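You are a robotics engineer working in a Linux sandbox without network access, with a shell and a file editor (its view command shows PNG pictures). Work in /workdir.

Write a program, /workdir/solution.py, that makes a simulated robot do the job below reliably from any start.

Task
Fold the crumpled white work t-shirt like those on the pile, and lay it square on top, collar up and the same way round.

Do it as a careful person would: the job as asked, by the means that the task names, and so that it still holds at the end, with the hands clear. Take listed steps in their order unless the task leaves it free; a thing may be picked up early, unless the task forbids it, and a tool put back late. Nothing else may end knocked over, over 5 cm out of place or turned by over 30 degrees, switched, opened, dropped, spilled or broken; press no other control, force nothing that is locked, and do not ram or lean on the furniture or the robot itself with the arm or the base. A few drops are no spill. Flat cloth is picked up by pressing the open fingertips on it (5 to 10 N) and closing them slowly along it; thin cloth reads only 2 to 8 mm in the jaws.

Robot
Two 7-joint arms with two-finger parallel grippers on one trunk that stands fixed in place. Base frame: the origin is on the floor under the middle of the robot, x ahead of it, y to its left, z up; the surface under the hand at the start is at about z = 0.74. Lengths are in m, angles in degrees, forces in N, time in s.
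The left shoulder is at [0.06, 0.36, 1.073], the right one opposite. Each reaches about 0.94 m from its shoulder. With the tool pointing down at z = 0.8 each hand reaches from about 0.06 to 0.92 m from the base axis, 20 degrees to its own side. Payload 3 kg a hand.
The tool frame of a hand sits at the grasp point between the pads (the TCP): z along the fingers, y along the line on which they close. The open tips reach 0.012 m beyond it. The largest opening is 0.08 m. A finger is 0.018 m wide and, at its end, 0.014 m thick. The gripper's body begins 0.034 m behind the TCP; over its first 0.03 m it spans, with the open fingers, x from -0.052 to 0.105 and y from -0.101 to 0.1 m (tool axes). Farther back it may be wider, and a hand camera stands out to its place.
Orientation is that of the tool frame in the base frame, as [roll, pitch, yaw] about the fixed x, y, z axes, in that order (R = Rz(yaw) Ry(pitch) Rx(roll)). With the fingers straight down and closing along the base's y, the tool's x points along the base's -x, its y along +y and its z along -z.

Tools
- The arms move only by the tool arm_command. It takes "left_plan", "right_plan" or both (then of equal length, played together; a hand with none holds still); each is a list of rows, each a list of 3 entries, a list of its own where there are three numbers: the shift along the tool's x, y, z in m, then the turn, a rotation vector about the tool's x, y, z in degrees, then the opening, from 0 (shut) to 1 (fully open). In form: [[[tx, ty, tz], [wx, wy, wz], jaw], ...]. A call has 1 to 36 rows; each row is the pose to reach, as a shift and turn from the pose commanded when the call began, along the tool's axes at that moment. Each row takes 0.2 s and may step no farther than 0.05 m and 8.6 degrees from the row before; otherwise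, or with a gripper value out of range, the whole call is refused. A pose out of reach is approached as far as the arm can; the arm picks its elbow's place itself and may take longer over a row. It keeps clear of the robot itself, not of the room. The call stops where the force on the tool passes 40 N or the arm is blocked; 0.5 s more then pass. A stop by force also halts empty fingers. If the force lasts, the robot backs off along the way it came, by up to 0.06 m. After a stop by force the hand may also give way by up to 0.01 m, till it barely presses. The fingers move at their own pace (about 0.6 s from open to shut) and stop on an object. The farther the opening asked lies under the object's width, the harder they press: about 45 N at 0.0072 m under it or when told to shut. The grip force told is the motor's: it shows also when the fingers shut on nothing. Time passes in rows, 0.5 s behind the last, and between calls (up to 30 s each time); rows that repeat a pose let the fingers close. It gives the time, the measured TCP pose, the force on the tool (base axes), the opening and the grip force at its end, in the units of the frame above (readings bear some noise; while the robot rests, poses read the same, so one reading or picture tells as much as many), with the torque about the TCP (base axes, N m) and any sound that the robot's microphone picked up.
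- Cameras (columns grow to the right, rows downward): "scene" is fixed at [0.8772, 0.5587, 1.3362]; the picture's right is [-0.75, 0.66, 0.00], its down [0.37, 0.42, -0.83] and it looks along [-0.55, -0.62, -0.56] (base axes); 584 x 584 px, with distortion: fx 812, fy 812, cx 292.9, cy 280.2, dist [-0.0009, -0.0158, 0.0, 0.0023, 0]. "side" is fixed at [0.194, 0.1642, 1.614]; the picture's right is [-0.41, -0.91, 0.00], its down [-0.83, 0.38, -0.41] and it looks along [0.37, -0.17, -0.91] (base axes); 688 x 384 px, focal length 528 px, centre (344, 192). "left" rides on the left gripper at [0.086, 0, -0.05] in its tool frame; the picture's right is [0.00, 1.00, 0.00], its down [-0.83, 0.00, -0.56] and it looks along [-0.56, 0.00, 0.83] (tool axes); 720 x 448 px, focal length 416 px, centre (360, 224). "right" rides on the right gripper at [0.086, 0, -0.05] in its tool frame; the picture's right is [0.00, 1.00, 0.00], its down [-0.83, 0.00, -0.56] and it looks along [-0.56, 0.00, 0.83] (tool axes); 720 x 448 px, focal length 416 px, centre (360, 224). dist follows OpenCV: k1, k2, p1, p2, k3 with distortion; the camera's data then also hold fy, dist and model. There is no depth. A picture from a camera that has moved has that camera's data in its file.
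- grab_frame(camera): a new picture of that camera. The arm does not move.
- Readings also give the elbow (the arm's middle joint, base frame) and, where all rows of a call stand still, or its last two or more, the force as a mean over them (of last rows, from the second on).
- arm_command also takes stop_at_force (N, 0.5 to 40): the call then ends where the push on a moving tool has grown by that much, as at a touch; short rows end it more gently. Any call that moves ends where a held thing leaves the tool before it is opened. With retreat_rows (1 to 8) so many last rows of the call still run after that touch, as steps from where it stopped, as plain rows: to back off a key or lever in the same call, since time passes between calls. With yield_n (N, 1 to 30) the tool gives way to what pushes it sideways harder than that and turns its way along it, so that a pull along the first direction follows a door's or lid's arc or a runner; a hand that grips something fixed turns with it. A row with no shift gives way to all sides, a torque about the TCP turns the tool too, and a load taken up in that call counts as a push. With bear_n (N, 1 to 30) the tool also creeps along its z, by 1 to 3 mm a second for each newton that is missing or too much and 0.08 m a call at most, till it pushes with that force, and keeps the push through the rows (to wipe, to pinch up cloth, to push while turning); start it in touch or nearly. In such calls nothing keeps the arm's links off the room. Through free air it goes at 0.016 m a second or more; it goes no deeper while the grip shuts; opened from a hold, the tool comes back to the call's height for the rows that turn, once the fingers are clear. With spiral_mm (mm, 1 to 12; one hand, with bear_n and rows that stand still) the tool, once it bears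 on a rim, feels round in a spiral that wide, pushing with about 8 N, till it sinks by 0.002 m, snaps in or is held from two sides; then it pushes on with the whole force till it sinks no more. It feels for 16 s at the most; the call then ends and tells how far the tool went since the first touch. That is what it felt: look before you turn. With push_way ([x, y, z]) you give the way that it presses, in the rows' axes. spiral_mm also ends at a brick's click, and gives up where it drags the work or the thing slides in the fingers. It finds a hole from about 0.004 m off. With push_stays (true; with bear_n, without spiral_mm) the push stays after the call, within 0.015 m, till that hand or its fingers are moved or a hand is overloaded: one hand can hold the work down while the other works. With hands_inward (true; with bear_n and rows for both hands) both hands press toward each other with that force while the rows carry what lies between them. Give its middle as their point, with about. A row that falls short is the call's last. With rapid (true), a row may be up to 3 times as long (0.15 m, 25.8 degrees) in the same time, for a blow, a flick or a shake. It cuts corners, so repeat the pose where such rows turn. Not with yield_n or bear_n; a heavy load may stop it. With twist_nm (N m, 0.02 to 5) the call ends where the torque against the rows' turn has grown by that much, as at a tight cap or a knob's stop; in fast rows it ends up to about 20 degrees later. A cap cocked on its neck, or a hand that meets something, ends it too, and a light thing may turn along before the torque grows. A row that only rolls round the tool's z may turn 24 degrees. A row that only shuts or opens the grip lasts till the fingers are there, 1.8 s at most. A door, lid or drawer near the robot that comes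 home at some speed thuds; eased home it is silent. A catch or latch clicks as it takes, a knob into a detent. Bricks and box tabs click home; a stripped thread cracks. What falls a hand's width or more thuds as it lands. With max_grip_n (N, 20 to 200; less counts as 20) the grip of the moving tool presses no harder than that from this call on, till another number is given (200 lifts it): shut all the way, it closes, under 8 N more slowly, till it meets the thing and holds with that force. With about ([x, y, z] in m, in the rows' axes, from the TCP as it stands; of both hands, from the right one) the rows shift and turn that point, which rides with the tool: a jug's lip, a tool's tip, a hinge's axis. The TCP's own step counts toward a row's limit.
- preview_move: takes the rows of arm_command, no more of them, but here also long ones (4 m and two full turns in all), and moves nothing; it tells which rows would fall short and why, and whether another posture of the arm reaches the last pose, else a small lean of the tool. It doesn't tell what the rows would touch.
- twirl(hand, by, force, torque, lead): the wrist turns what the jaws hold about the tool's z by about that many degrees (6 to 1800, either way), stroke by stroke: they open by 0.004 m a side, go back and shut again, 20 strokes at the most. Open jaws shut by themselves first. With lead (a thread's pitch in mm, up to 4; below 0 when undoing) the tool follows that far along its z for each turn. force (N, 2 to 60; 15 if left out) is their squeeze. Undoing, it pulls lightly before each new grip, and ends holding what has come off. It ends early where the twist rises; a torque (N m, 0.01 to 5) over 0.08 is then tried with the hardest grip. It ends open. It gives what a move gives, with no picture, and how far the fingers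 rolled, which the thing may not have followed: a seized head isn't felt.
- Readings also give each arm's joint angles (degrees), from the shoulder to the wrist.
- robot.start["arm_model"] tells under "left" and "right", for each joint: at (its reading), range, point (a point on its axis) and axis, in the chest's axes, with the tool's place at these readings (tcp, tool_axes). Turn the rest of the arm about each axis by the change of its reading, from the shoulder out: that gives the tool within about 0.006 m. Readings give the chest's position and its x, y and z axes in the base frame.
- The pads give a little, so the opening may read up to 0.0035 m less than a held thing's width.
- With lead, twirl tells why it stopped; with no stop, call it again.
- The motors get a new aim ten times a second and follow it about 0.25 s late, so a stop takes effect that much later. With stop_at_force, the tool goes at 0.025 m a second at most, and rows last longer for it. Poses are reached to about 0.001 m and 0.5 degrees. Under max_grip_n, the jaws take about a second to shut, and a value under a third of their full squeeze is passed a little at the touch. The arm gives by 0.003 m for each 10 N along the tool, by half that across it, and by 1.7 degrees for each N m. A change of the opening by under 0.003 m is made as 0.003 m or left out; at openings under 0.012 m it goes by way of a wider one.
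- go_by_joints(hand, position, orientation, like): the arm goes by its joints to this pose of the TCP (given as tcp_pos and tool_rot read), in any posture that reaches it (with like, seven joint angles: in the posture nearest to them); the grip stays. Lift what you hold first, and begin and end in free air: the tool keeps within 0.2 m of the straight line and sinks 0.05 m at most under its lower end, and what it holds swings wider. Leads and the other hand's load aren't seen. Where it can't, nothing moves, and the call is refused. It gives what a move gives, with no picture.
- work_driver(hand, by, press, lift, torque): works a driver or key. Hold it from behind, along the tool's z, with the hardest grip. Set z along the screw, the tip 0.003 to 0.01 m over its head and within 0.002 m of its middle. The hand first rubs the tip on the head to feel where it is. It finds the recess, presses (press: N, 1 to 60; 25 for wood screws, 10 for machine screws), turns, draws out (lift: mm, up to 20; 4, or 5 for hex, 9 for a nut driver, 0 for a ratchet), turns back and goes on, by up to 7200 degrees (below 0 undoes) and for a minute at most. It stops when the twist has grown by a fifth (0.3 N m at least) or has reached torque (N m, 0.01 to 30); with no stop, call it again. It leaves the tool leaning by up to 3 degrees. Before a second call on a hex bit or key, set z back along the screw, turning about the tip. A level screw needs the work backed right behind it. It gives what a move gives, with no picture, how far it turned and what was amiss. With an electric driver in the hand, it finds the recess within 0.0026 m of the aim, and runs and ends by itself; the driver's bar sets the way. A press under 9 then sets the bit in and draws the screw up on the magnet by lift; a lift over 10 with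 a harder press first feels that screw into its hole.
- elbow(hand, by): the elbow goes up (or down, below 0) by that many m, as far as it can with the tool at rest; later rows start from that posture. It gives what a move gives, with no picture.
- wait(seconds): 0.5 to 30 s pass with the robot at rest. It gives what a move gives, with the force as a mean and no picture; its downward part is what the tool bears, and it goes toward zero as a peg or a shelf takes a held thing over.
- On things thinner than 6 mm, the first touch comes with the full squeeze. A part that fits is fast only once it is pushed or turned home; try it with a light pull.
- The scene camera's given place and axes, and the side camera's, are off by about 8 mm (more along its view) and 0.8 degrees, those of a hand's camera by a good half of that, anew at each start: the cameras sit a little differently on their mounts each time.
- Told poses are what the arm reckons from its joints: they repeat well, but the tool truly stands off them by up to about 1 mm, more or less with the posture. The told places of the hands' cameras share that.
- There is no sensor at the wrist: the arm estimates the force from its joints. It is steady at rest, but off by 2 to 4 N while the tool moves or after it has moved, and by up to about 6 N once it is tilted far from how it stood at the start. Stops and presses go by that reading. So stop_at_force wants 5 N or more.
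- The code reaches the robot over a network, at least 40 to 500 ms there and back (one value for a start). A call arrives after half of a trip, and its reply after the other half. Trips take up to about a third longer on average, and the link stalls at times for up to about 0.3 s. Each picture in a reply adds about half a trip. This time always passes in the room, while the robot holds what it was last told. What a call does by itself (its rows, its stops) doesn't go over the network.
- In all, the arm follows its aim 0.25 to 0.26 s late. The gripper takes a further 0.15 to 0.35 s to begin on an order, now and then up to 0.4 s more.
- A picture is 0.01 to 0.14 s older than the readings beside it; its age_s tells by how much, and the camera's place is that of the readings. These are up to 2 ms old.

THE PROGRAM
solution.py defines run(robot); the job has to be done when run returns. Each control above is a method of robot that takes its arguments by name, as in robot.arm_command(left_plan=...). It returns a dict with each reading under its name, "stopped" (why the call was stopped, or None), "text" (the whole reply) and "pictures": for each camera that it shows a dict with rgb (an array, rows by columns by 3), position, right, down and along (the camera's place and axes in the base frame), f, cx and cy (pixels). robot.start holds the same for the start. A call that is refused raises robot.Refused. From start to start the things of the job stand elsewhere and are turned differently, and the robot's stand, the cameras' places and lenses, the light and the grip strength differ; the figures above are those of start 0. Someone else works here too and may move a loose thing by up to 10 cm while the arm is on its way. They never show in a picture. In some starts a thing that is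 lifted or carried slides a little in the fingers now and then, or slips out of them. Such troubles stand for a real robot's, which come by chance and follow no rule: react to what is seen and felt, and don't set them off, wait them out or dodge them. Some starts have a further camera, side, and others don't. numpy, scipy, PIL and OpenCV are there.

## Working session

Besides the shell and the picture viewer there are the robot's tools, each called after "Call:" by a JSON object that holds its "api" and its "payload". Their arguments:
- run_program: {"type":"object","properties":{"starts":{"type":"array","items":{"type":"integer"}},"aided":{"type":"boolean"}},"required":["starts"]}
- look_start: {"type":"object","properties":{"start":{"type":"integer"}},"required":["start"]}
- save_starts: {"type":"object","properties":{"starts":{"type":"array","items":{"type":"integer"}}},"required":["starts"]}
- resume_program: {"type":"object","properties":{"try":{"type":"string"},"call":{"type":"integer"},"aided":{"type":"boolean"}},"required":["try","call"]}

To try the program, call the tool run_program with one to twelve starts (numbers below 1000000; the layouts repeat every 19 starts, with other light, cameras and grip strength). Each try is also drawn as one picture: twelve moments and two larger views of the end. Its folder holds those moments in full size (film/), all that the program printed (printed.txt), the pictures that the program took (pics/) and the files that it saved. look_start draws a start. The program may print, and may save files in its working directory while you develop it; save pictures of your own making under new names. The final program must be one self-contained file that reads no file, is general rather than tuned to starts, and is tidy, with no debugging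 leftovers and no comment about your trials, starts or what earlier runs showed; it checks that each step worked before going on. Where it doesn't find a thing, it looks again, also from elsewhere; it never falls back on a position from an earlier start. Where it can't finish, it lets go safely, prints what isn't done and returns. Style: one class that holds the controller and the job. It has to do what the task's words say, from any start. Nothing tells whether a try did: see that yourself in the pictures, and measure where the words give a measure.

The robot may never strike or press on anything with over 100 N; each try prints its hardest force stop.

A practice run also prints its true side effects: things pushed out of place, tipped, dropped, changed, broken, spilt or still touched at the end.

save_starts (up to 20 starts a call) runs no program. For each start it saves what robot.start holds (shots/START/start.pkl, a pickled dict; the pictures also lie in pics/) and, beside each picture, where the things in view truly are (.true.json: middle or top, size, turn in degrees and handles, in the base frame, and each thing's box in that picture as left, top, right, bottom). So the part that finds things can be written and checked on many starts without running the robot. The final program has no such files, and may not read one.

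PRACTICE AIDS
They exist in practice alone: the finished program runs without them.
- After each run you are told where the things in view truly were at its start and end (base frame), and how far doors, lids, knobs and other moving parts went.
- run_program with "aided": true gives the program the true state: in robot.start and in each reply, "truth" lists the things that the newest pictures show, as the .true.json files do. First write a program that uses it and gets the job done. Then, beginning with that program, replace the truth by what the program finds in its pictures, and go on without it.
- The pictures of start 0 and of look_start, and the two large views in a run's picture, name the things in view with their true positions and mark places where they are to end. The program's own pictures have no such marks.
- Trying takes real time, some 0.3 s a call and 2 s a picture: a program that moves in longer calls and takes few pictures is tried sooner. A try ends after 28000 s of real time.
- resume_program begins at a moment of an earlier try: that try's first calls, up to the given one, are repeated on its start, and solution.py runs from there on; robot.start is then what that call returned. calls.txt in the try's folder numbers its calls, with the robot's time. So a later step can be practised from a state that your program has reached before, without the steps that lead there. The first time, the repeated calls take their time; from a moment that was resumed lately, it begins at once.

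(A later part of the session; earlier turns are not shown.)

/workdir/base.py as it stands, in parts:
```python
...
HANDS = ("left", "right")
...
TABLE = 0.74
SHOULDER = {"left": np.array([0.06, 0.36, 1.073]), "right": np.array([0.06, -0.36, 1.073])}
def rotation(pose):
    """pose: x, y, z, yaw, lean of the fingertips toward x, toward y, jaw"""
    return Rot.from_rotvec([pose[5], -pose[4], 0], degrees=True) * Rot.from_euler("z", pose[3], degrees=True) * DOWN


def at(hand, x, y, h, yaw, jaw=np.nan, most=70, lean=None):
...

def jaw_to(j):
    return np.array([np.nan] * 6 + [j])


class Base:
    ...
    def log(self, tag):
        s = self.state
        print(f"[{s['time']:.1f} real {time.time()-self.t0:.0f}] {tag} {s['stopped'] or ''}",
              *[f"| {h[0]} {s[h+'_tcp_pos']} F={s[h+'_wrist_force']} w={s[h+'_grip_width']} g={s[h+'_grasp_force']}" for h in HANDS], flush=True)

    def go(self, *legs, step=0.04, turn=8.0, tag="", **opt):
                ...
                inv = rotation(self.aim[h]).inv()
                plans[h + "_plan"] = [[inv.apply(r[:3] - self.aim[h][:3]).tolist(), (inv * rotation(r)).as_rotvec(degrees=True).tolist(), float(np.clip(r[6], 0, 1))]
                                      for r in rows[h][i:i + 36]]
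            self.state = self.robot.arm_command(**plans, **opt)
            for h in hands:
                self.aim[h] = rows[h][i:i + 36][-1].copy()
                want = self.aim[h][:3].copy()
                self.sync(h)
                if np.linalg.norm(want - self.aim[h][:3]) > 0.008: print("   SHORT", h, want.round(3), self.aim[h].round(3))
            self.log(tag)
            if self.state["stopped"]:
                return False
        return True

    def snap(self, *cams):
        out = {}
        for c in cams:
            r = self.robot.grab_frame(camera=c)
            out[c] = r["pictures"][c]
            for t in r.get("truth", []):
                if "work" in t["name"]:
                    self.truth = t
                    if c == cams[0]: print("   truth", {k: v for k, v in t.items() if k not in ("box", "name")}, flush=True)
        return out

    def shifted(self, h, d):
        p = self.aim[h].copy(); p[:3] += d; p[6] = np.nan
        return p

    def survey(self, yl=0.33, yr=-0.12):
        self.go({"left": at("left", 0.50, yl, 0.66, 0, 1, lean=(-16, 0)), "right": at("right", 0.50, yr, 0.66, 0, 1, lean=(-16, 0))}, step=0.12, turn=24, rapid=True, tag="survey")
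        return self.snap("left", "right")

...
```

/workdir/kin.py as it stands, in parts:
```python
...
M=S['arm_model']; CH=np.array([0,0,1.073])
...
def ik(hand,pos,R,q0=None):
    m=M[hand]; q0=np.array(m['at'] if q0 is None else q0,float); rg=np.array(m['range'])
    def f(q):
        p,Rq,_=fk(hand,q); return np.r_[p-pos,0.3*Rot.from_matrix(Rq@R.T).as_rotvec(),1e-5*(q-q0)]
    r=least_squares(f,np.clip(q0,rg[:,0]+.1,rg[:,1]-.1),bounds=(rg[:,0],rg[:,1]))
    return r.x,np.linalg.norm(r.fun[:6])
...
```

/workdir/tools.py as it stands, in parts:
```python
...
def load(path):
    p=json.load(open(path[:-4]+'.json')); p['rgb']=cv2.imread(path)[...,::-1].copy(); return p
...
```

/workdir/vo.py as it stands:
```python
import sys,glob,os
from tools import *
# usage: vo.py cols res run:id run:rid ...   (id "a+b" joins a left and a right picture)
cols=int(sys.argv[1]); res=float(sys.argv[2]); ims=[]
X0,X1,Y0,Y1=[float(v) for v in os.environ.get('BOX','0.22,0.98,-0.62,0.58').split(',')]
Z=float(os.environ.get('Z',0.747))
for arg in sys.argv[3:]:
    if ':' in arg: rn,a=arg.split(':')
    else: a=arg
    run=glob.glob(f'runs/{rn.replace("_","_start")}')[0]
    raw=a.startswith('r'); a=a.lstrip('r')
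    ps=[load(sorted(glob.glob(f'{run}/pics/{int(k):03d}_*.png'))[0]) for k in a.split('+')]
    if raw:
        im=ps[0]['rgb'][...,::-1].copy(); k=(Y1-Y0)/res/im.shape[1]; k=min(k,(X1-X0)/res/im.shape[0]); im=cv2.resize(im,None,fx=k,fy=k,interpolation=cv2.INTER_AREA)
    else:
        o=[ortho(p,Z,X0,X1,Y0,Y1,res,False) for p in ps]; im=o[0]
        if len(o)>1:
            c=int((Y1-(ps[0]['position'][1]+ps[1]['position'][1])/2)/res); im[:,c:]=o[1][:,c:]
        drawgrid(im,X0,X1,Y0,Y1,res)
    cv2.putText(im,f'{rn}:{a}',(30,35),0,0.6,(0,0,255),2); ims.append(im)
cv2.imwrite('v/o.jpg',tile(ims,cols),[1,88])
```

View /workdir/v/a.jpg

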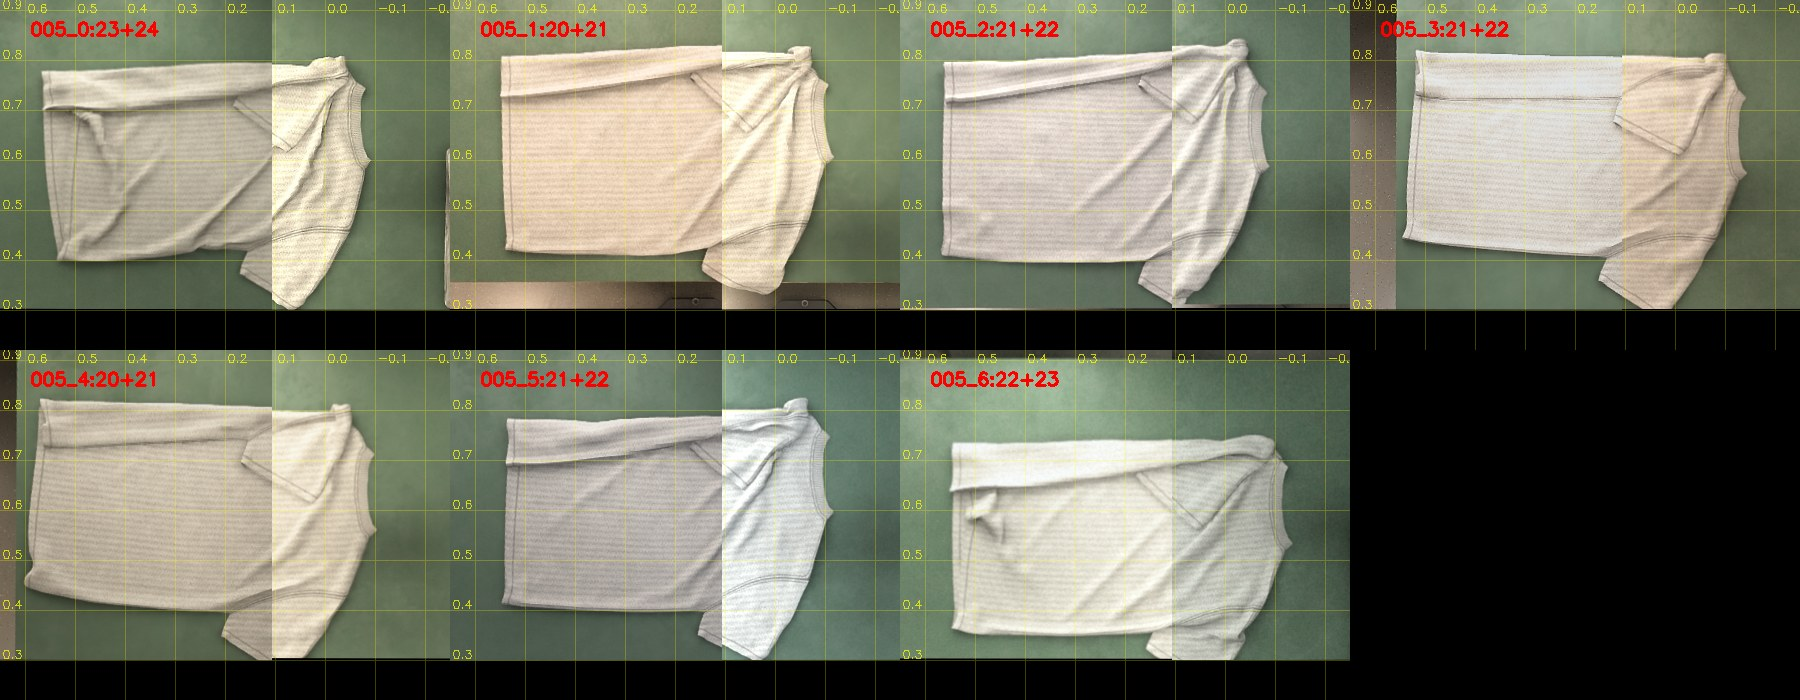

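View /workdir/v/o.jpg

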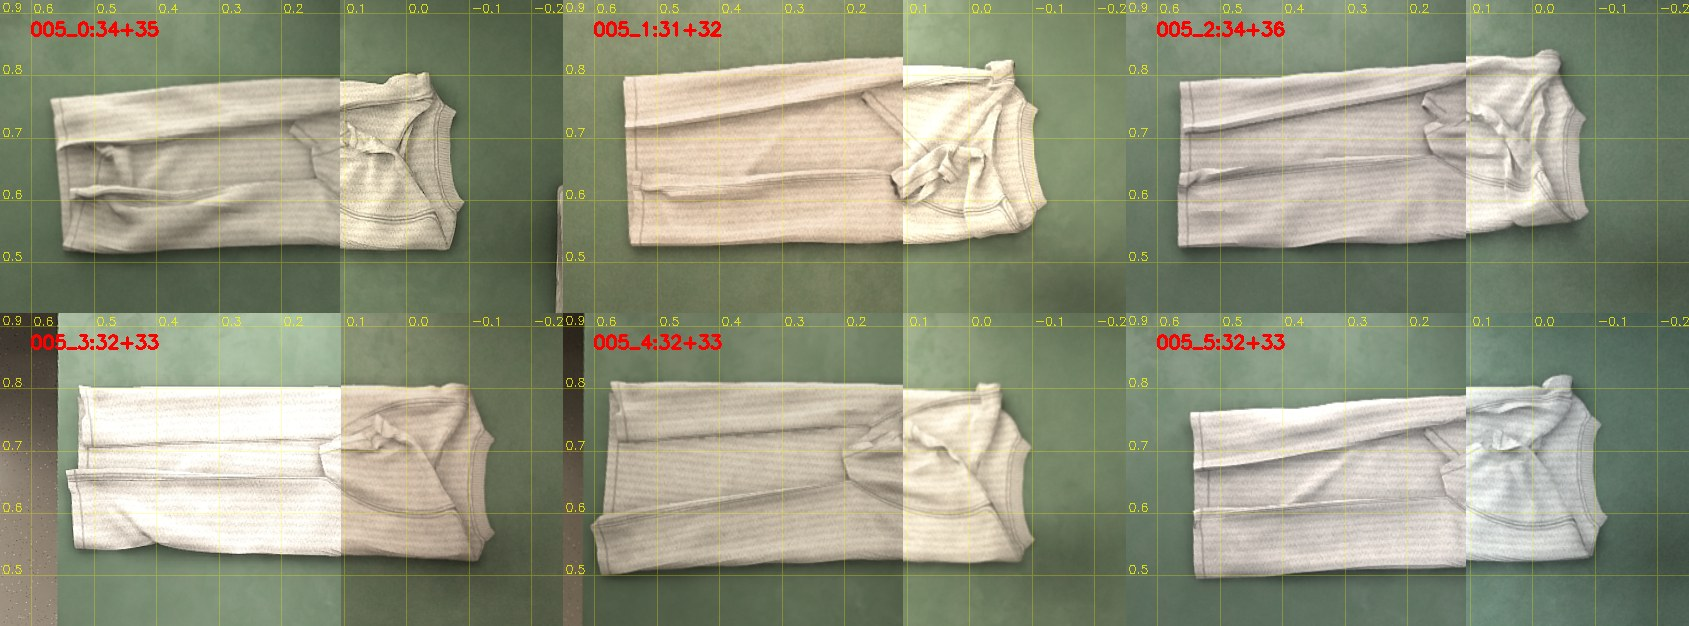

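```bash
cd /workdir; BOX=0.42,0.92,-0.15,0.65 python3 vo.py 4 0.0018 005_0:r43 49+50 r55 r58 r59 r60 r62 r63 005_4:r41 47+48 r55 r56; cp v/o.jpg v/a.jpg; BOX=0.22,0.82,-0.75,-0.1 Z=0.78 python3 vo.py 4 0.0016 005_0:70 r71 r73 005_4:68; grep -v truth runs/005_start0/printed.txt | cut -c1-220 | tail -32
```

```text
   y 0.260 [0.526 0.792]
   y 0.360 [0.52  0.784]
   y 0.460 [0.514 0.772]
   y 0.560 [0.606 0.764]
cross -0.08999999999999919 0.5700000000000014 0.5520000000000004 0.7760000000000006 -0.06999999999999917 -0.03799999999999915
[73.8 real 761] over  | l [0.7765, -0.0379, 0.8398] F=[-1.1, -0.5, 0.1] w=0.0438 g=0.1 | r [0.5515, -0.0709, 0.8411] F=[0.7, 0.1, -1.5] w=0.0437 g=0.1
[75.7 real 768] down  | l [0.7765, -0.0377, 0.7631] F=[-1.4, -0.2, 2.1] w=0.0437 g=0.2 | r [0.5526, -0.0699, 0.7615] F=[0.6, 0.2, -0.1] w=0.0437 g=0.0
[88.9 real 905] pinch  | l [0.7777, -0.0376, 0.7604] F=[-0.8, 1.8, 7.3] w=0.0082 g=7.6 | r [0.5532, -0.0696, 0.7566] F=[-1.1, 1.1, 7.1] w=0.0056 g=6.1
[89.8 real 916] shut  | l [0.7777, -0.0376, 0.7604] F=[-0.8, 1.8, 7.4] w=0.0082 g=7.8 | r [0.5532, -0.0696, 0.7566] F=[-1.1, 1.1, 7.2] w=0.0056 g=6.4
[92.1 real 946] raise  | l [0.7749, -0.079, 0.9364] F=[-0.8, -0.3, -0.2] w=0.0043 g=43.9 | r [0.5515, -0.1111, 0.9366] F=[-0.5, 0.6, -0.7] w=0.0053 g=4.5
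   SHORT right [0.552 0.34  0.772] [ 0.551  0.334  0.78   0.     0.    20.5    0.   ]
[97.2 real 1023] over  | l [0.776, 0.3719, 0.7729] F=[0.1, -1.3, 2.9] w=0.0043 g=43.9 | r [0.551, 0.3337, 0.7795] F=[-1.1, -0.2, 1.0] w=0.0055 g=5.3
[103.8 real 1115] release  | l [0.7758, 0.3727, 0.852] F=[-0.8, 0.0, 0.6] w=0.0322 g=0.1 | r [0.5511, 0.3348, 0.8592] F=[-0.5, 0.8, -1.2] w=0.0324 g=0.1
[107.6 real 1129] survey  | l [0.5001, 0.3291, 1.3999] F=[0.8, -0.3, 1.6] w=0.08 g=0.1 | r [0.4989, -0.1188, 1.4011] F=[1.5, 1.0, -0.9] w=0.08 g=0.1
   y 0.146 [0.55 0.78]
   y 0.206 [0.538 0.806]
   y 0.266 [0.536 0.804]
   y 0.326 [0.532 0.796]
   y 0.386 [0.534 0.792]
   y 0.446 [0.58  0.782]
packet 0.11600000000000099 0.4560000000000013 0.3400000000000003
[111.7 real 1135] over  | l [0.5005, 0.3301, 1.4002] F=[0.4, 0.0, 1.7] w=0.08 g=0.0 | r [0.6748, 0.1349, 0.8394] F=[1.0, 0.3, -0.9] w=0.056 g=0.0
[113.0 real 1140] down  | l [0.5003, 0.3298, 1.4003] F=[1.0, -0.1, 2.2] w=0.08 g=0.1 | r [0.6767, 0.1349, 0.766] F=[-1.0, -0.2, 1.0] w=0.056 g=0.0
   SHORT right [0.677 0.135 0.766] [0.678 0.137 0.756 0.    2.335 1.883 0.   ]
[117.1 real 1181] pinch  | l [0.5003, 0.3296, 1.4003] F=[1.0, -0.2, 2.2] w=0.08 g=0.1 | r [0.6778, 0.1373, 0.7559] F=[0.3, 0.4, 7.1] w=0.0069 g=31.9
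[121.2 real 1226] lift  | l [0.5005, 0.3294, 1.4001] F=[-0.1, -0.6, 2.1] w=0.08 g=0.1 | r [0.6733, 0.3056, 1.1938] F=[-0.4, -0.8, -3.2] w=0.0068 g=31.0
[127.8 real 1289] carry  | l [0.5005, 0.3295, 1.4001] F=[-0.3, -1.0, 1.7] w=0.08 g=0.0 | r [0.7157, -0.3934, 1.2036] F=[-1.7, -0.7, -2.1] w=0.006 g=28.1
   SHORT right [ 0.298 -0.394  0.806] [  0.303  -0.396   0.812 -90.      0.      0.      0.   ]
[135.5 real 1380] lay  | l [0.5001, 0.3298, 1.4002] F=[-0.6, 0.4, 1.4] w=0.08 g=0.0 | r [0.3034, -0.3956, 0.8118] F=[2.2, 0.5, 0.8] w=0.006 g=27.9
   SHORT right [ 0.303 -0.396  0.892] [  0.305  -0.396   0.814 -90.      0.      0.      0.6  ]
[137.2 real 1400] release  | l [0.5002, 0.3298, 1.4001] F=[-0.4, -0.9, 1.0] w=0.08 g=0.0 | r [0.3047, -0.3963, 0.8141] F=[-0.5, 1.0, -1.1] w=0.0477 g=0.0
[141.9 real 1419] survey  | l [0.501, 0.1391, 1.4004] F=[1.0, -0.2, 1.1] w=0.08 g=0.0 | r [0.5015, -0.3913, 1.3995] F=[0.1, -0.3, -1.6] w=0.0797 g=0.1
```

View /workdir/v/a.jpg

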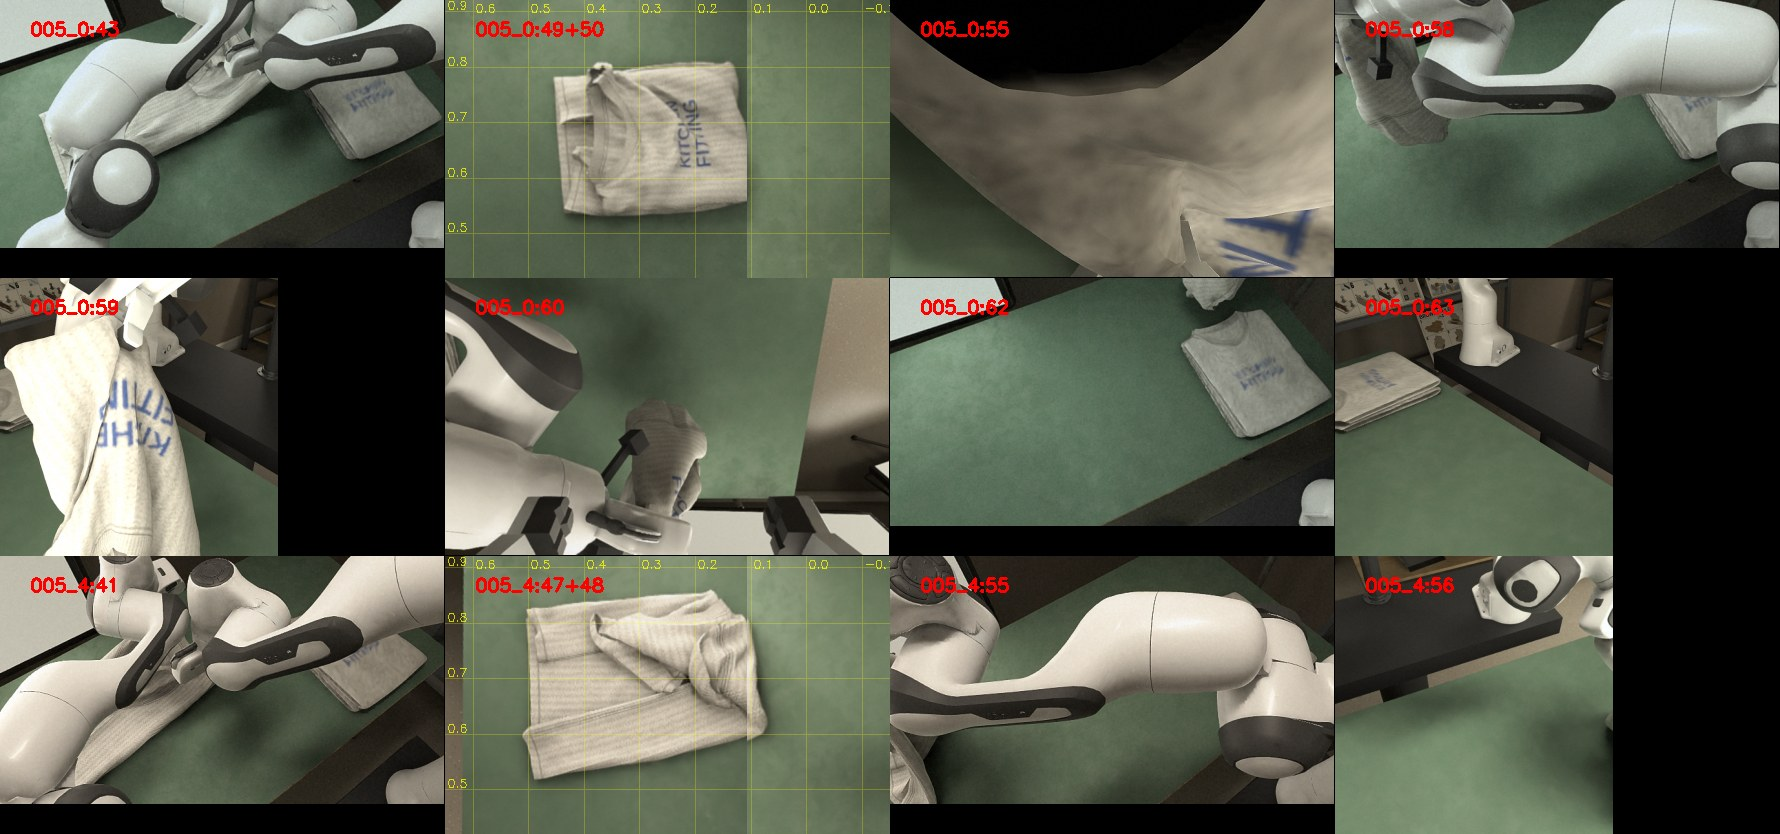

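View /workdir/v/o.jpg

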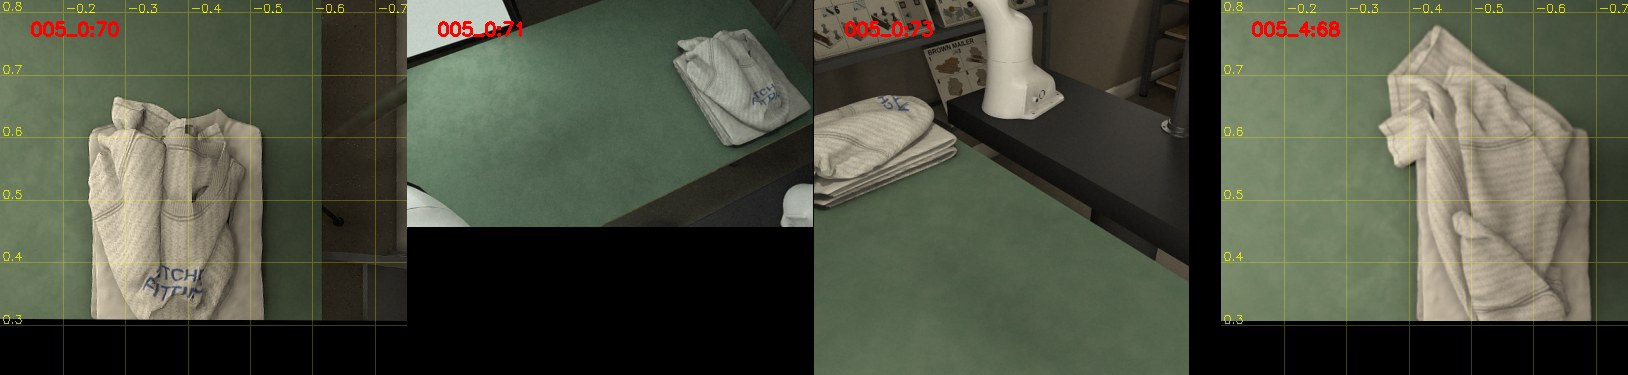

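```bash
cd /workdir; cat > lay.py <<'E'
import json,numpy as np
REF = np.array([[0.347, 0.364], [0.322, -0.059], [0.681, -0.191], [0.73, 0.374]])
def layout(n):
    th=json.load(open(f'/workdir/shots/{n}/pics/000_side.true.json'))['things']
    t=[t for t in th if 'work' in t['name']][0]; p=max([t for t in th if 'folded' in t['name']],key=lambda t:t['centre'][2])['centre']
    c = np.array(t["own_corners"])[:, :2]
    A = REF - REF.mean(0); B = c - c.mean(0)
    a = np.arctan2((A[:, 0] * B[:, 1] - A[:, 1] * B[:, 0]).sum(), (A * B).sum())
    R = np.array([[np.cos(a), -np.sin(a)], [np.sin(a), np.cos(a)]])
    return (lambda x,y: R@(np.array([x,y])-REF.mean(0))+c.mean(0)),np.degrees(a),p
if __name__=='__main__':
  L=np.array([.06,.36]);Rr=np.array([.06,-.36])
  def lat(sh,far,near):
    d=(far-sh)/np.linalg.norm(far-sh); v=near-sh; return d[0]*v[1]-d[1]*v[0]
  for n in range(19):
    T,a,p=layout(n); S=T(0.712,-0.015); H=T(0.332,0.018)
    print(n,'a %.0f'%a,S.round(2),H.round(2),'R-sh %.3f lat %.3f | L-sh %.3f lat %.3f'%(np.linalg.norm(S-Rr),lat(Rr,S,H),np.linalg.norm(S-L),-lat(L,S,H)),p[:2])
E
python3 lay.py; BOX=0.25,0.85,-0.3,0.45 python3 vo.py 1 0.0008 005_0:2+3
```

```text
0 a 0 [ 0.71 -0.02] [0.33 0.02] R-sh 0.738 lat 0.207 | L-sh 0.752 lat 0.161 [0.469, -0.394]
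1 a 1 [ 0.8  -0.11] [ 0.42 -0.09] R-sh 0.781 lat 0.144 | L-sh 0.881 lat 0.183 [0.569, -0.494]
2 a 8 [ 0.76 -0.01] [ 0.38 -0.04] R-sh 0.777 lat 0.150 | L-sh 0.790 lat 0.200 [0.519, -0.444]
3 a 0 [ 0.7  -0.22] [ 0.32 -0.18] R-sh 0.656 lat 0.115 | L-sh 0.861 lat 0.230 [0.469, -0.594]
4 a 7 [ 0.7  -0.14] [ 0.31 -0.16] R-sh 0.672 lat 0.109 | L-sh 0.810 lat 0.248 [0.469, -0.544]
5 a 12 [ 0.71 -0.02] [ 0.33 -0.07] R-sh 0.735 lat 0.135 | L-sh 0.758 lat 0.230 [0.469, -0.444]
6 a -6 [ 0.66 -0.01] [0.29 0.06] R-sh 0.699 lat 0.250 | L-sh 0.707 lat 0.134 [0.419, -0.394]
7 a 5 [ 0.79 -0.06] [ 0.41 -0.06] R-sh 0.791 lat 0.147 | L-sh 0.845 lat 0.188 [0.569, -0.444]
8 a 6 [ 0.81 -0.05] [ 0.42 -0.05] R-sh 0.809 lat 0.144 | L-sh 0.849 lat 0.186 [0.569, -0.444]
9 a 8 [0.85 0.03] [0.47 0.01] R-sh 0.880 lat 0.152 | L-sh 0.852 lat 0.165 [0.569, -0.394]
10 a -0 [ 0.67 -0.09] [ 0.29 -0.06] R-sh 0.665 lat 0.182 | L-sh 0.761 lat 0.201 [0.419, -0.494]
11 a 13 [ 0.7  -0.02] [ 0.32 -0.07] R-sh 0.722 lat 0.134 | L-sh 0.740 lat 0.237 [0.419, -0.444]
12 a 12 [ 0.67 -0.11] [ 0.3  -0.16] R-sh 0.664 lat 0.097 | L-sh 0.773 lat 0.269 [0.419, -0.544]Traceback (most recent call last):
  File "/workdir/lay.py", line 16, in <module>
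    T,a,p=layout(n); S=T(0.712,-0.015); H=T(0.332,0.018)
          ~~~~~~^^^
  File "/workdir/lay.py", line 5, in layout
    t=[t for t in th if 'work' in t['name']][0]; p=max([t for t in th if 'folded' in t['name']],key=lambda t:t['centre'][2])['centre']
                                                   ~~~^^^^^^^^^^^^^^^^^^^^^^^^^^^^^^^^^^^^^^^^^^^^^^^^^^^^^^^^^^^^^^^^^^^^^^
ValueError: max() iterable argument is empty
```

View /workdir/v/o.jpg

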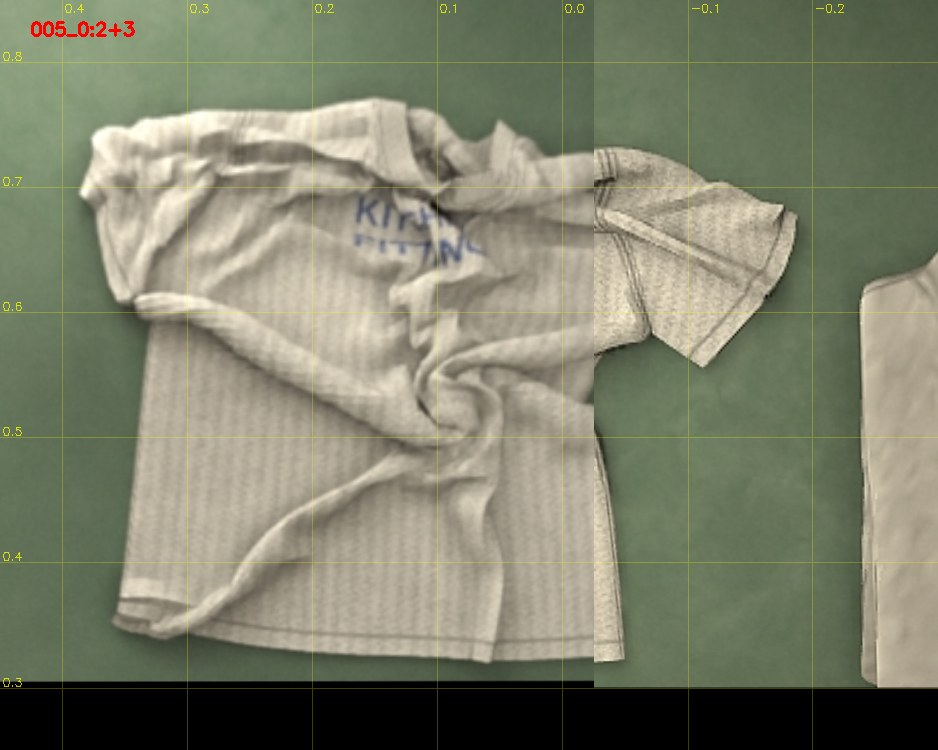

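```bash
cd /workdir; sed -i "s/th=json.load(open(f'\/workdir\/shots\/{n}\/pics\/000_side.true.json'))\['things'\]/th=sum([json.load(open(f))['things'] for f in __import__('glob').glob(f'\/workdir\/shots\/{n}\/pics\/*.true.json')],[])/" lay.py; python3 lay.py | tail -6; python3 - <<'E'
import kin,numpy as np
for h in ('left','right'): print(h,kin.M[h]['range'],kin.M[h]['at'])
from base import *
for (x,y) in ((.233,-.674),(.233,-.524),(.283,-.724),(.383,-.524),(.383,-.624)):
    p=at('right',x,y,0.06,90); q,e=kin.ik('right',p[:3],rotation(p).as_matrix(),np.array([-40,0,0,130,0,50,-100.])); print('R',x,y,q.round(0),round(e,4))
for (x,y) in ((.233,-.414),(.233,-.264),(.283,-.464),(.383,-.264),(.383,-.364)):
    p=at('left',x,y,0.06,-90); q,e=kin.ik('left',p[:3],rotation(p).as_matrix(),np.array([-60,40,0,80,0,50,0.])); print('L',x,y,p[4:6].round(0),q.round(0),round(e,4))
E
grep -i -A3 "yaw\|joint" runs/005_start0/calls.txt | head -5; head -c 1500 runs/005_start0/calls.txt
```

```text
7 a 5 [ 0.79 -0.06] [ 0.41 -0.06] R-sh 0.791 lat 0.147 | L-sh 0.845 lat 0.188 [0.569, -0.444]
8 a 6 [ 0.81 -0.05] [ 0.42 -0.05] R-sh 0.809 lat 0.144 | L-sh 0.849 lat 0.186 [0.569, -0.444]
9 a 8 [0.85 0.03] [0.47 0.01] R-sh 0.880 lat 0.152 | L-sh 0.852 lat 0.165 [0.569, -0.394]
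10 a -0 [ 0.67 -0.09] [ 0.29 -0.06] R-sh 0.665 lat 0.182 | L-sh 0.761 lat 0.201 [0.419, -0.494]
11 a 13 [ 0.7  -0.02] [ 0.32 -0.07] R-sh 0.722 lat 0.134 | L-sh 0.740 lat 0.237 [0.419, -0.444]
12 a 12 [ 0.67 -0.11] [ 0.3  -0.16] R-sh 0.664 lat 0.097 | L-sh 0.773 lat 0.269 [0.419, -0.544]
left [[-164.0, 164.0], [-99.0, 99.0], [-164.0, 164.0], [6.0, 174.0], [-164.0, 164.0], [-33.0, 179.0], [-209.0, 119.0]] [-4.4, 1.54, 0.77, 130.76, -0.03, 47.7, -3.58]
right [[-164.0, 164.0], [-99.0, 99.0], [-164.0, 164.0], [6.0, 174.0], [-164.0, 164.0], [-33.0, 179.0], [-209.0, 119.0]] [22.57, 6.5, 5.39, 123.83, -0.79, 49.69, 28.42]
R 0.233 -0.674 [ -64.    9.    2.  162.   -2.    9. -150.] 0.0
R 0.233 -0.524 [-151.   21.   80.  174.  -84.   20.  -78.] 0.0001
R 0.283 -0.724 [ -63.   15.    3.  150.   -3.   15. -146.] 0.0
R 0.383 -0.524 [ -36.    9.    8.  162.   -7.    9. -112.] 0.0
R 0.383 -0.624 [ -46.   14.    6.  152.   -6.   14. -125.] 0.0
L 0.233 -0.414 [ 1. -3.] [ 65.  69.  24.  54. -26.  59.  -3.] 0.0
L 0.233 -0.264 [ 0. -0.] [ 41.  48.  37. 102. -39.  44.   8.] 0.0
L 0.283 -0.464 [  6. -23.] [ 64.  73.  20.  53. -29.  34.  -3.] 0.0
L 0.383 -0.264 [ 0. -0.] [ 36.  54.  33.  87. -35.  50.  -9.] 0.0
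L 0.383 -0.364 [ 1. -3.] [ 53.  68.  24.  54. -26.  59. -15.] 0.0
1 1.8 s arm_command
2 2.0 s grab_frame
3 2.4 s grab_frame
4 2.8 s grab_frame
5 6.4 s arm_command
6 7.8 s arm_command
7 16.4 s arm_command
8 17.3 s arm_command
9 23.6 s arm_command
10 27.4 s arm_command
11 29.9 s arm_command
12 30.1 s grab_frame
13 32.2 s arm_command
14 39.1 s arm_command
15 41.2 s arm_command
16 44.5 s arm_command
17 44.8 s grab_frame
18 45.1 s grab_frame
19 49.7 s arm_command
20 51.8 s arm_command
21 55.7 s arm_command
22 60.2 s arm_command
23 62.1 s arm_command
24 66.2 s arm_command
25 66.4 s grab_frame
26 66.8 s grab_frame
27 73.8 s arm_command
28 75.7 s arm_command
29 88.9 s arm_command
30 89.8 s arm_command
31 92.1 s arm_command
32 92.3 s grab_frame
33 97.2 s arm_command
34 103.8 s arm_command
35 107.6 s arm_command
36 107.9 s grab_frame
37 108.2 s grab_frame
38 111.7 s arm_command
39 113.0 s arm_command
40 117.1 s arm_command
41 117.3 s grab_frame
42 121.2 s arm_command
43 121.4 s grab_frame
44 121.8 s grab_frame
45 122.1 s grab_frame
46 127.8 s arm_command
47 128.0 s grab_frame
48 128.3 s grab_frame
49 128.7 s grab_frame
50 135.5 s arm_command
51 137.2 s arm_command
52 141.9 s arm_command
53 142.2 s grab_frame
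54 142.5 s grab_frame
55 142.9 s grab_frame
56 143.2 s grab_frameTraceback (most recent call last):
  File "/workdir/lay.py", line 16, in <module>
    T,a,p=layout(n); S=T(0.712,-0.015); H=T(0.332,0.018)
          ~~~~~~^^^
  File "/workdir/lay.py", line 5, in layout
    t=[t for t in th if 'work' in t['name']][0]; p=max([t for t in th if 'folded' in t['name']],key=lambda t:t['centre'][2])['centre']
                                                   ~~~^^^^^^^^^^^^^^^^^^^^^^^^^^^^^^^^^^^^^^^^^^^^^^^^^^^^^^^^^^^^^^^^^^^^^^
ValueError: max() iterable argument is empty
```

```bash
cd /workdir; python3 - <<'E'
import kin,numpy as np
from base import *
def wd(hand,pose):
    z = rotation(pose).apply([0, 0, 1]); d = pose[:3] - 0.207 * z - SHOULDER[hand]; a = d @ z
    return np.hypot(a, np.sqrt(d @ d - a ** 2) - 0.088)
for r in (0.24,0.26,0.28,0.3,0.33,0.36):
  for h in (0.06,0.15,0.3):
    p=at('right',0.06+r*.7071,-0.36-r*.7071,h,90,lean=(0,0)); q,e=kin.ik('right',p[:3],rotation(p).as_matrix(),np.array([-45,0,0,130,0,50,-130.])); print(r,h,round(wd('right',p),3),q.round(0),round(e,4))
for r in (0.79,0.80,0.81,0.82):
    p=at('right',0.06+r,-0.36,0.02,0,lean=(0,0)); q,e=kin.ik('right',p[:3],rotation(p).as_matrix(),np.array([0,50,0,60,0,50,0.])); print(r,round(wd('right',p),3),q.round(0),round(e,4))
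E
```

```text
0.24 0.06 0.166 [-150.   17.   79.  174.  -81.   17.  -81.] 0.0001
0.24 0.15 0.154 [-101.  -99.   85.  174.   85.  100. -186.] 0.0128
0.24 0.3 0.231 [ -44.  -61.   -1.  171.   -1.   71. -134.] 0.0
0.26 0.06 0.184 [-130.    6.   66.  174.  -60.    7.  -94.] 0.0001
0.26 0.15 0.174 [ -99.  -74.   78.  174.   77.   75. -183.] 0.0001
0.26 0.3 0.245 [ -44.  -56.   -1.  168.   -1.   67. -134.] 0.0
0.28 0.06 0.203 [ -99.    3.   43.  174.  -34.    4. -112.] 0.0001
0.28 0.15 0.193 [ -85.  -37.   55.  174.   49.   41. -167.] 0.0
0.28 0.3 0.259 [ -44.  -50.   -1.  166.   -1.   64. -134.] 0.0
0.3 0.06 0.222 [ -46.    3.    1.  172.   -1.    4. -135.] 0.0
0.3 0.15 0.213 [ -44.  -22.   -1.  174.   -1.   28. -134.] 0.0
0.3 0.3 0.274 [ -44.  -45.   -1.  163.   -1.   62. -134.] 0.0
0.33 0.06 0.251 [ -46.    6.    1.  167.   -1.    7. -134.] 0.0
0.33 0.15 0.243 [ -44.  -16.   -1.  169.   -1.   28. -135.] 0.0
0.33 0.3 0.298 [ -44.  -38.   -1.  159.   -1.   59. -134.] 0.0
0.36 0.06 0.28 [ -46.    9.    1.  162.   -1.    9. -134.] 0.0
0.36 0.15 0.273 [ -44.  -11.   -1.  163.   -0.   28. -135.] 0.0
0.36 0.3 0.323 [ -44.  -32.   -1.  154.   -1.   57. -135.] 0.0
0.79 0.71 [ 0. 74.  0. 45.  0. 61. -0.] 0.0
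0.8 0.72 [ 0. 84. -0. 27.  0. 69. -0.] 0.0004
0.81 0.73 [ 0. 84. -0. 27.  0. 68. -0.] 0.0087
0.82 0.74 [ 0. 84. -0. 27.  0. 68. -0.] 0.0171
```

```bash
cd /workdir; python3 - <<'E'
s=open('base.py').read()
a=s.index('def at('); b=s.index('def jaw_to')
s=s[:a]+'''def stretch(hand, pose):
    z = rotation(pose).apply([0, 0, 1])
    d = pose[:3] - 0.207 * z - SHOULDER[hand]
    along = d @ z
    return np.hypot(along, np.sqrt(max(d @ d - along ** 2, 0)) - 0.088)


def at(hand, x, y, h, yaw, jaw=np.nan, most=70, lean=(0, 0)):
    pose = np.array([x, y, TABLE + h, yaw, *lean, jaw], float)
    out = (pose[:3] - SHOULDER[hand])[:2]
    out /= np.linalg.norm(out)
    way = 1 if stretch(hand, pose) > 0.5 else -1
    for _ in range(90):
        if 0.24 < stretch(hand, pose) < 0.705 or np.linalg.norm(pose[4:6] + way * out) > most:
            break
        pose[4:6] += way * out
    return pose


def unit(deg):
    return np.array([np.cos(np.radians(deg)), np.sin(np.radians(deg))])


def note(*a):
    with open("log.txt", "a") as f:
        print(*a, file=f)


'''+s[b:]
s=s.replace('print(f"[{s[','note(f"[{s[').replace(' for h in HANDS], flush=True)',' for h in HANDS])')
s=s.replace('print("   SHORT", h, want.round(3), self.aim[h].round(3))','note("   SHORT", h, want.round(3).tolist(), self.aim[h].round(3).tolist(), self.state[h + "_joint angles"])')
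s=s.replace('print("   truth", {k: v for k, v in t.items() if k not in ("box", "name")}, flush=True)','note("   truth", {k: v for k, v in t.items() if k not in ("box", "name")})')
open('base.py','w').write(s)
E
cat > free.py <<'E'

def pair(c, th, h, span, jaw=np.nan, splay=10, most=70):
    u = unit(th)
    return {"left": at("left", *(c + u * span / 2), h, th - 180, jaw, most, -splay * u), "right": at("right", *(c - u * span / 2), h, th, jaw, most, splay * u)}

def over_pile(x, y, h, span, most, splay=10):
    for dy in np.arange(0, 0.3, 0.004):
        p = pair(np.array([x, y + dy]), 90, h, span, np.nan, splay, most)
        if stretch("left", p["left"]) < 0.71:
            return p, dy

def run(robot):
    b = Base(robot)
    for beta, yh, splay in ((0, 0.44, 10), (0, 0.44, 0), (15, 0.40, 10), (25, 0.38, 10), (25, 0.38, 0), (25, 0.38, 20)):
        b.survey()
        N = np.array([0.38, yh]) + 0.27 * unit(beta - 90)
        c = N + 0.143 * unit(beta)
        note("CROSS", beta, yh, splay)
        b.go(pair(c, beta, 0.2, 0.26, 0.55, splay), step=0.12, turn=24, rapid=True, tag="over")
        b.go(pair(c, beta, 0.09, 0.26, 0.55, splay), tag="down")
        b.go(pair(c, beta, 0.46, 0.26, 0, splay), tag="up")
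    for px, py in ((.469, -.594), (.569, -.494), (.419, -.394), (.419, -.544), (.569, -.394), (.469, -.444)):
        note("PILE", px, py)
        b.go(pair(c, beta, 0.46, 0.26, 0, 10), step=0.12, turn=24, rapid=True, tag="back")
        legs = [pair(c + (np.array([0.58, -0.1]) - c) * k / 4, beta + (90 - beta) * k / 4, 0.46, 0.26) for k in range(1, 5)]
        b.go(*legs, tag="turn")
        for t in (0, 0.25, 0.5, 0.75, 1):
            h = 0.07 + 0.36 * (1 - t)
            p, dy = over_pile(px + 0.186 - 0.36 * t, py, h, 0.26, min(65, 30 + 200 * (h - 0.07)))
            note("   t", t, "dy", round(dy, 3), p["left"][4:6].round(0), p["right"][4:6].round(0))
            b.go(p, tag="lay")
        b.go({k: b.shifted(k, [0, 0, 0.1]) for k in HANDS}, tag="up")
        b.go(pair(np.array([0.55, -0.2]), 90, 0.46, 0.26), step=0.12, turn=24, rapid=True, tag="out")
E
cat base.py vis.py free.py > solution.py; python3 mock.py 3 | head -30; rm -f log.txt
```

```text
START 3
```

Call:
{"api": "run_program", "payload": {"starts": [3], "aided": true}}

```text
start 3: the program ran to its end; ended at 172 s after 90 calls; force stops 0; side effects: none; picture: runs/006_start3/film.png
truly, at the start (base frame, m): white work t-shirt middle [0.567, -0.074, 0.752], its own corners (two of the hem, then the upper outer ends) [[0.334, 0.163, 0.742], [0.31, -0.261, 0.742], [0.669, -0.391, 0.757], [0.717, 0.173, 0.741]], the middle of its top edge [0.719, -0.096, 0.745], 55% lying open; folded white t-shirt middle [0.469, -0.594, 0.769], turned -89.0 degrees; folded white t-shirt middle [0.486, -0.589, 0.749], turned -91.0 degrees
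truly, at the end (base frame, m): white work t-shirt middle [0.567, -0.074, 0.752], its own corners (two of the hem, then the upper outer ends) [[0.334, 0.163, 0.742], [0.31, -0.261, 0.742], [0.669, -0.391, 0.757], [0.717, 0.173, 0.741]], the middle of its top edge [0.719, -0.096, 0.745], 55% lying open
```

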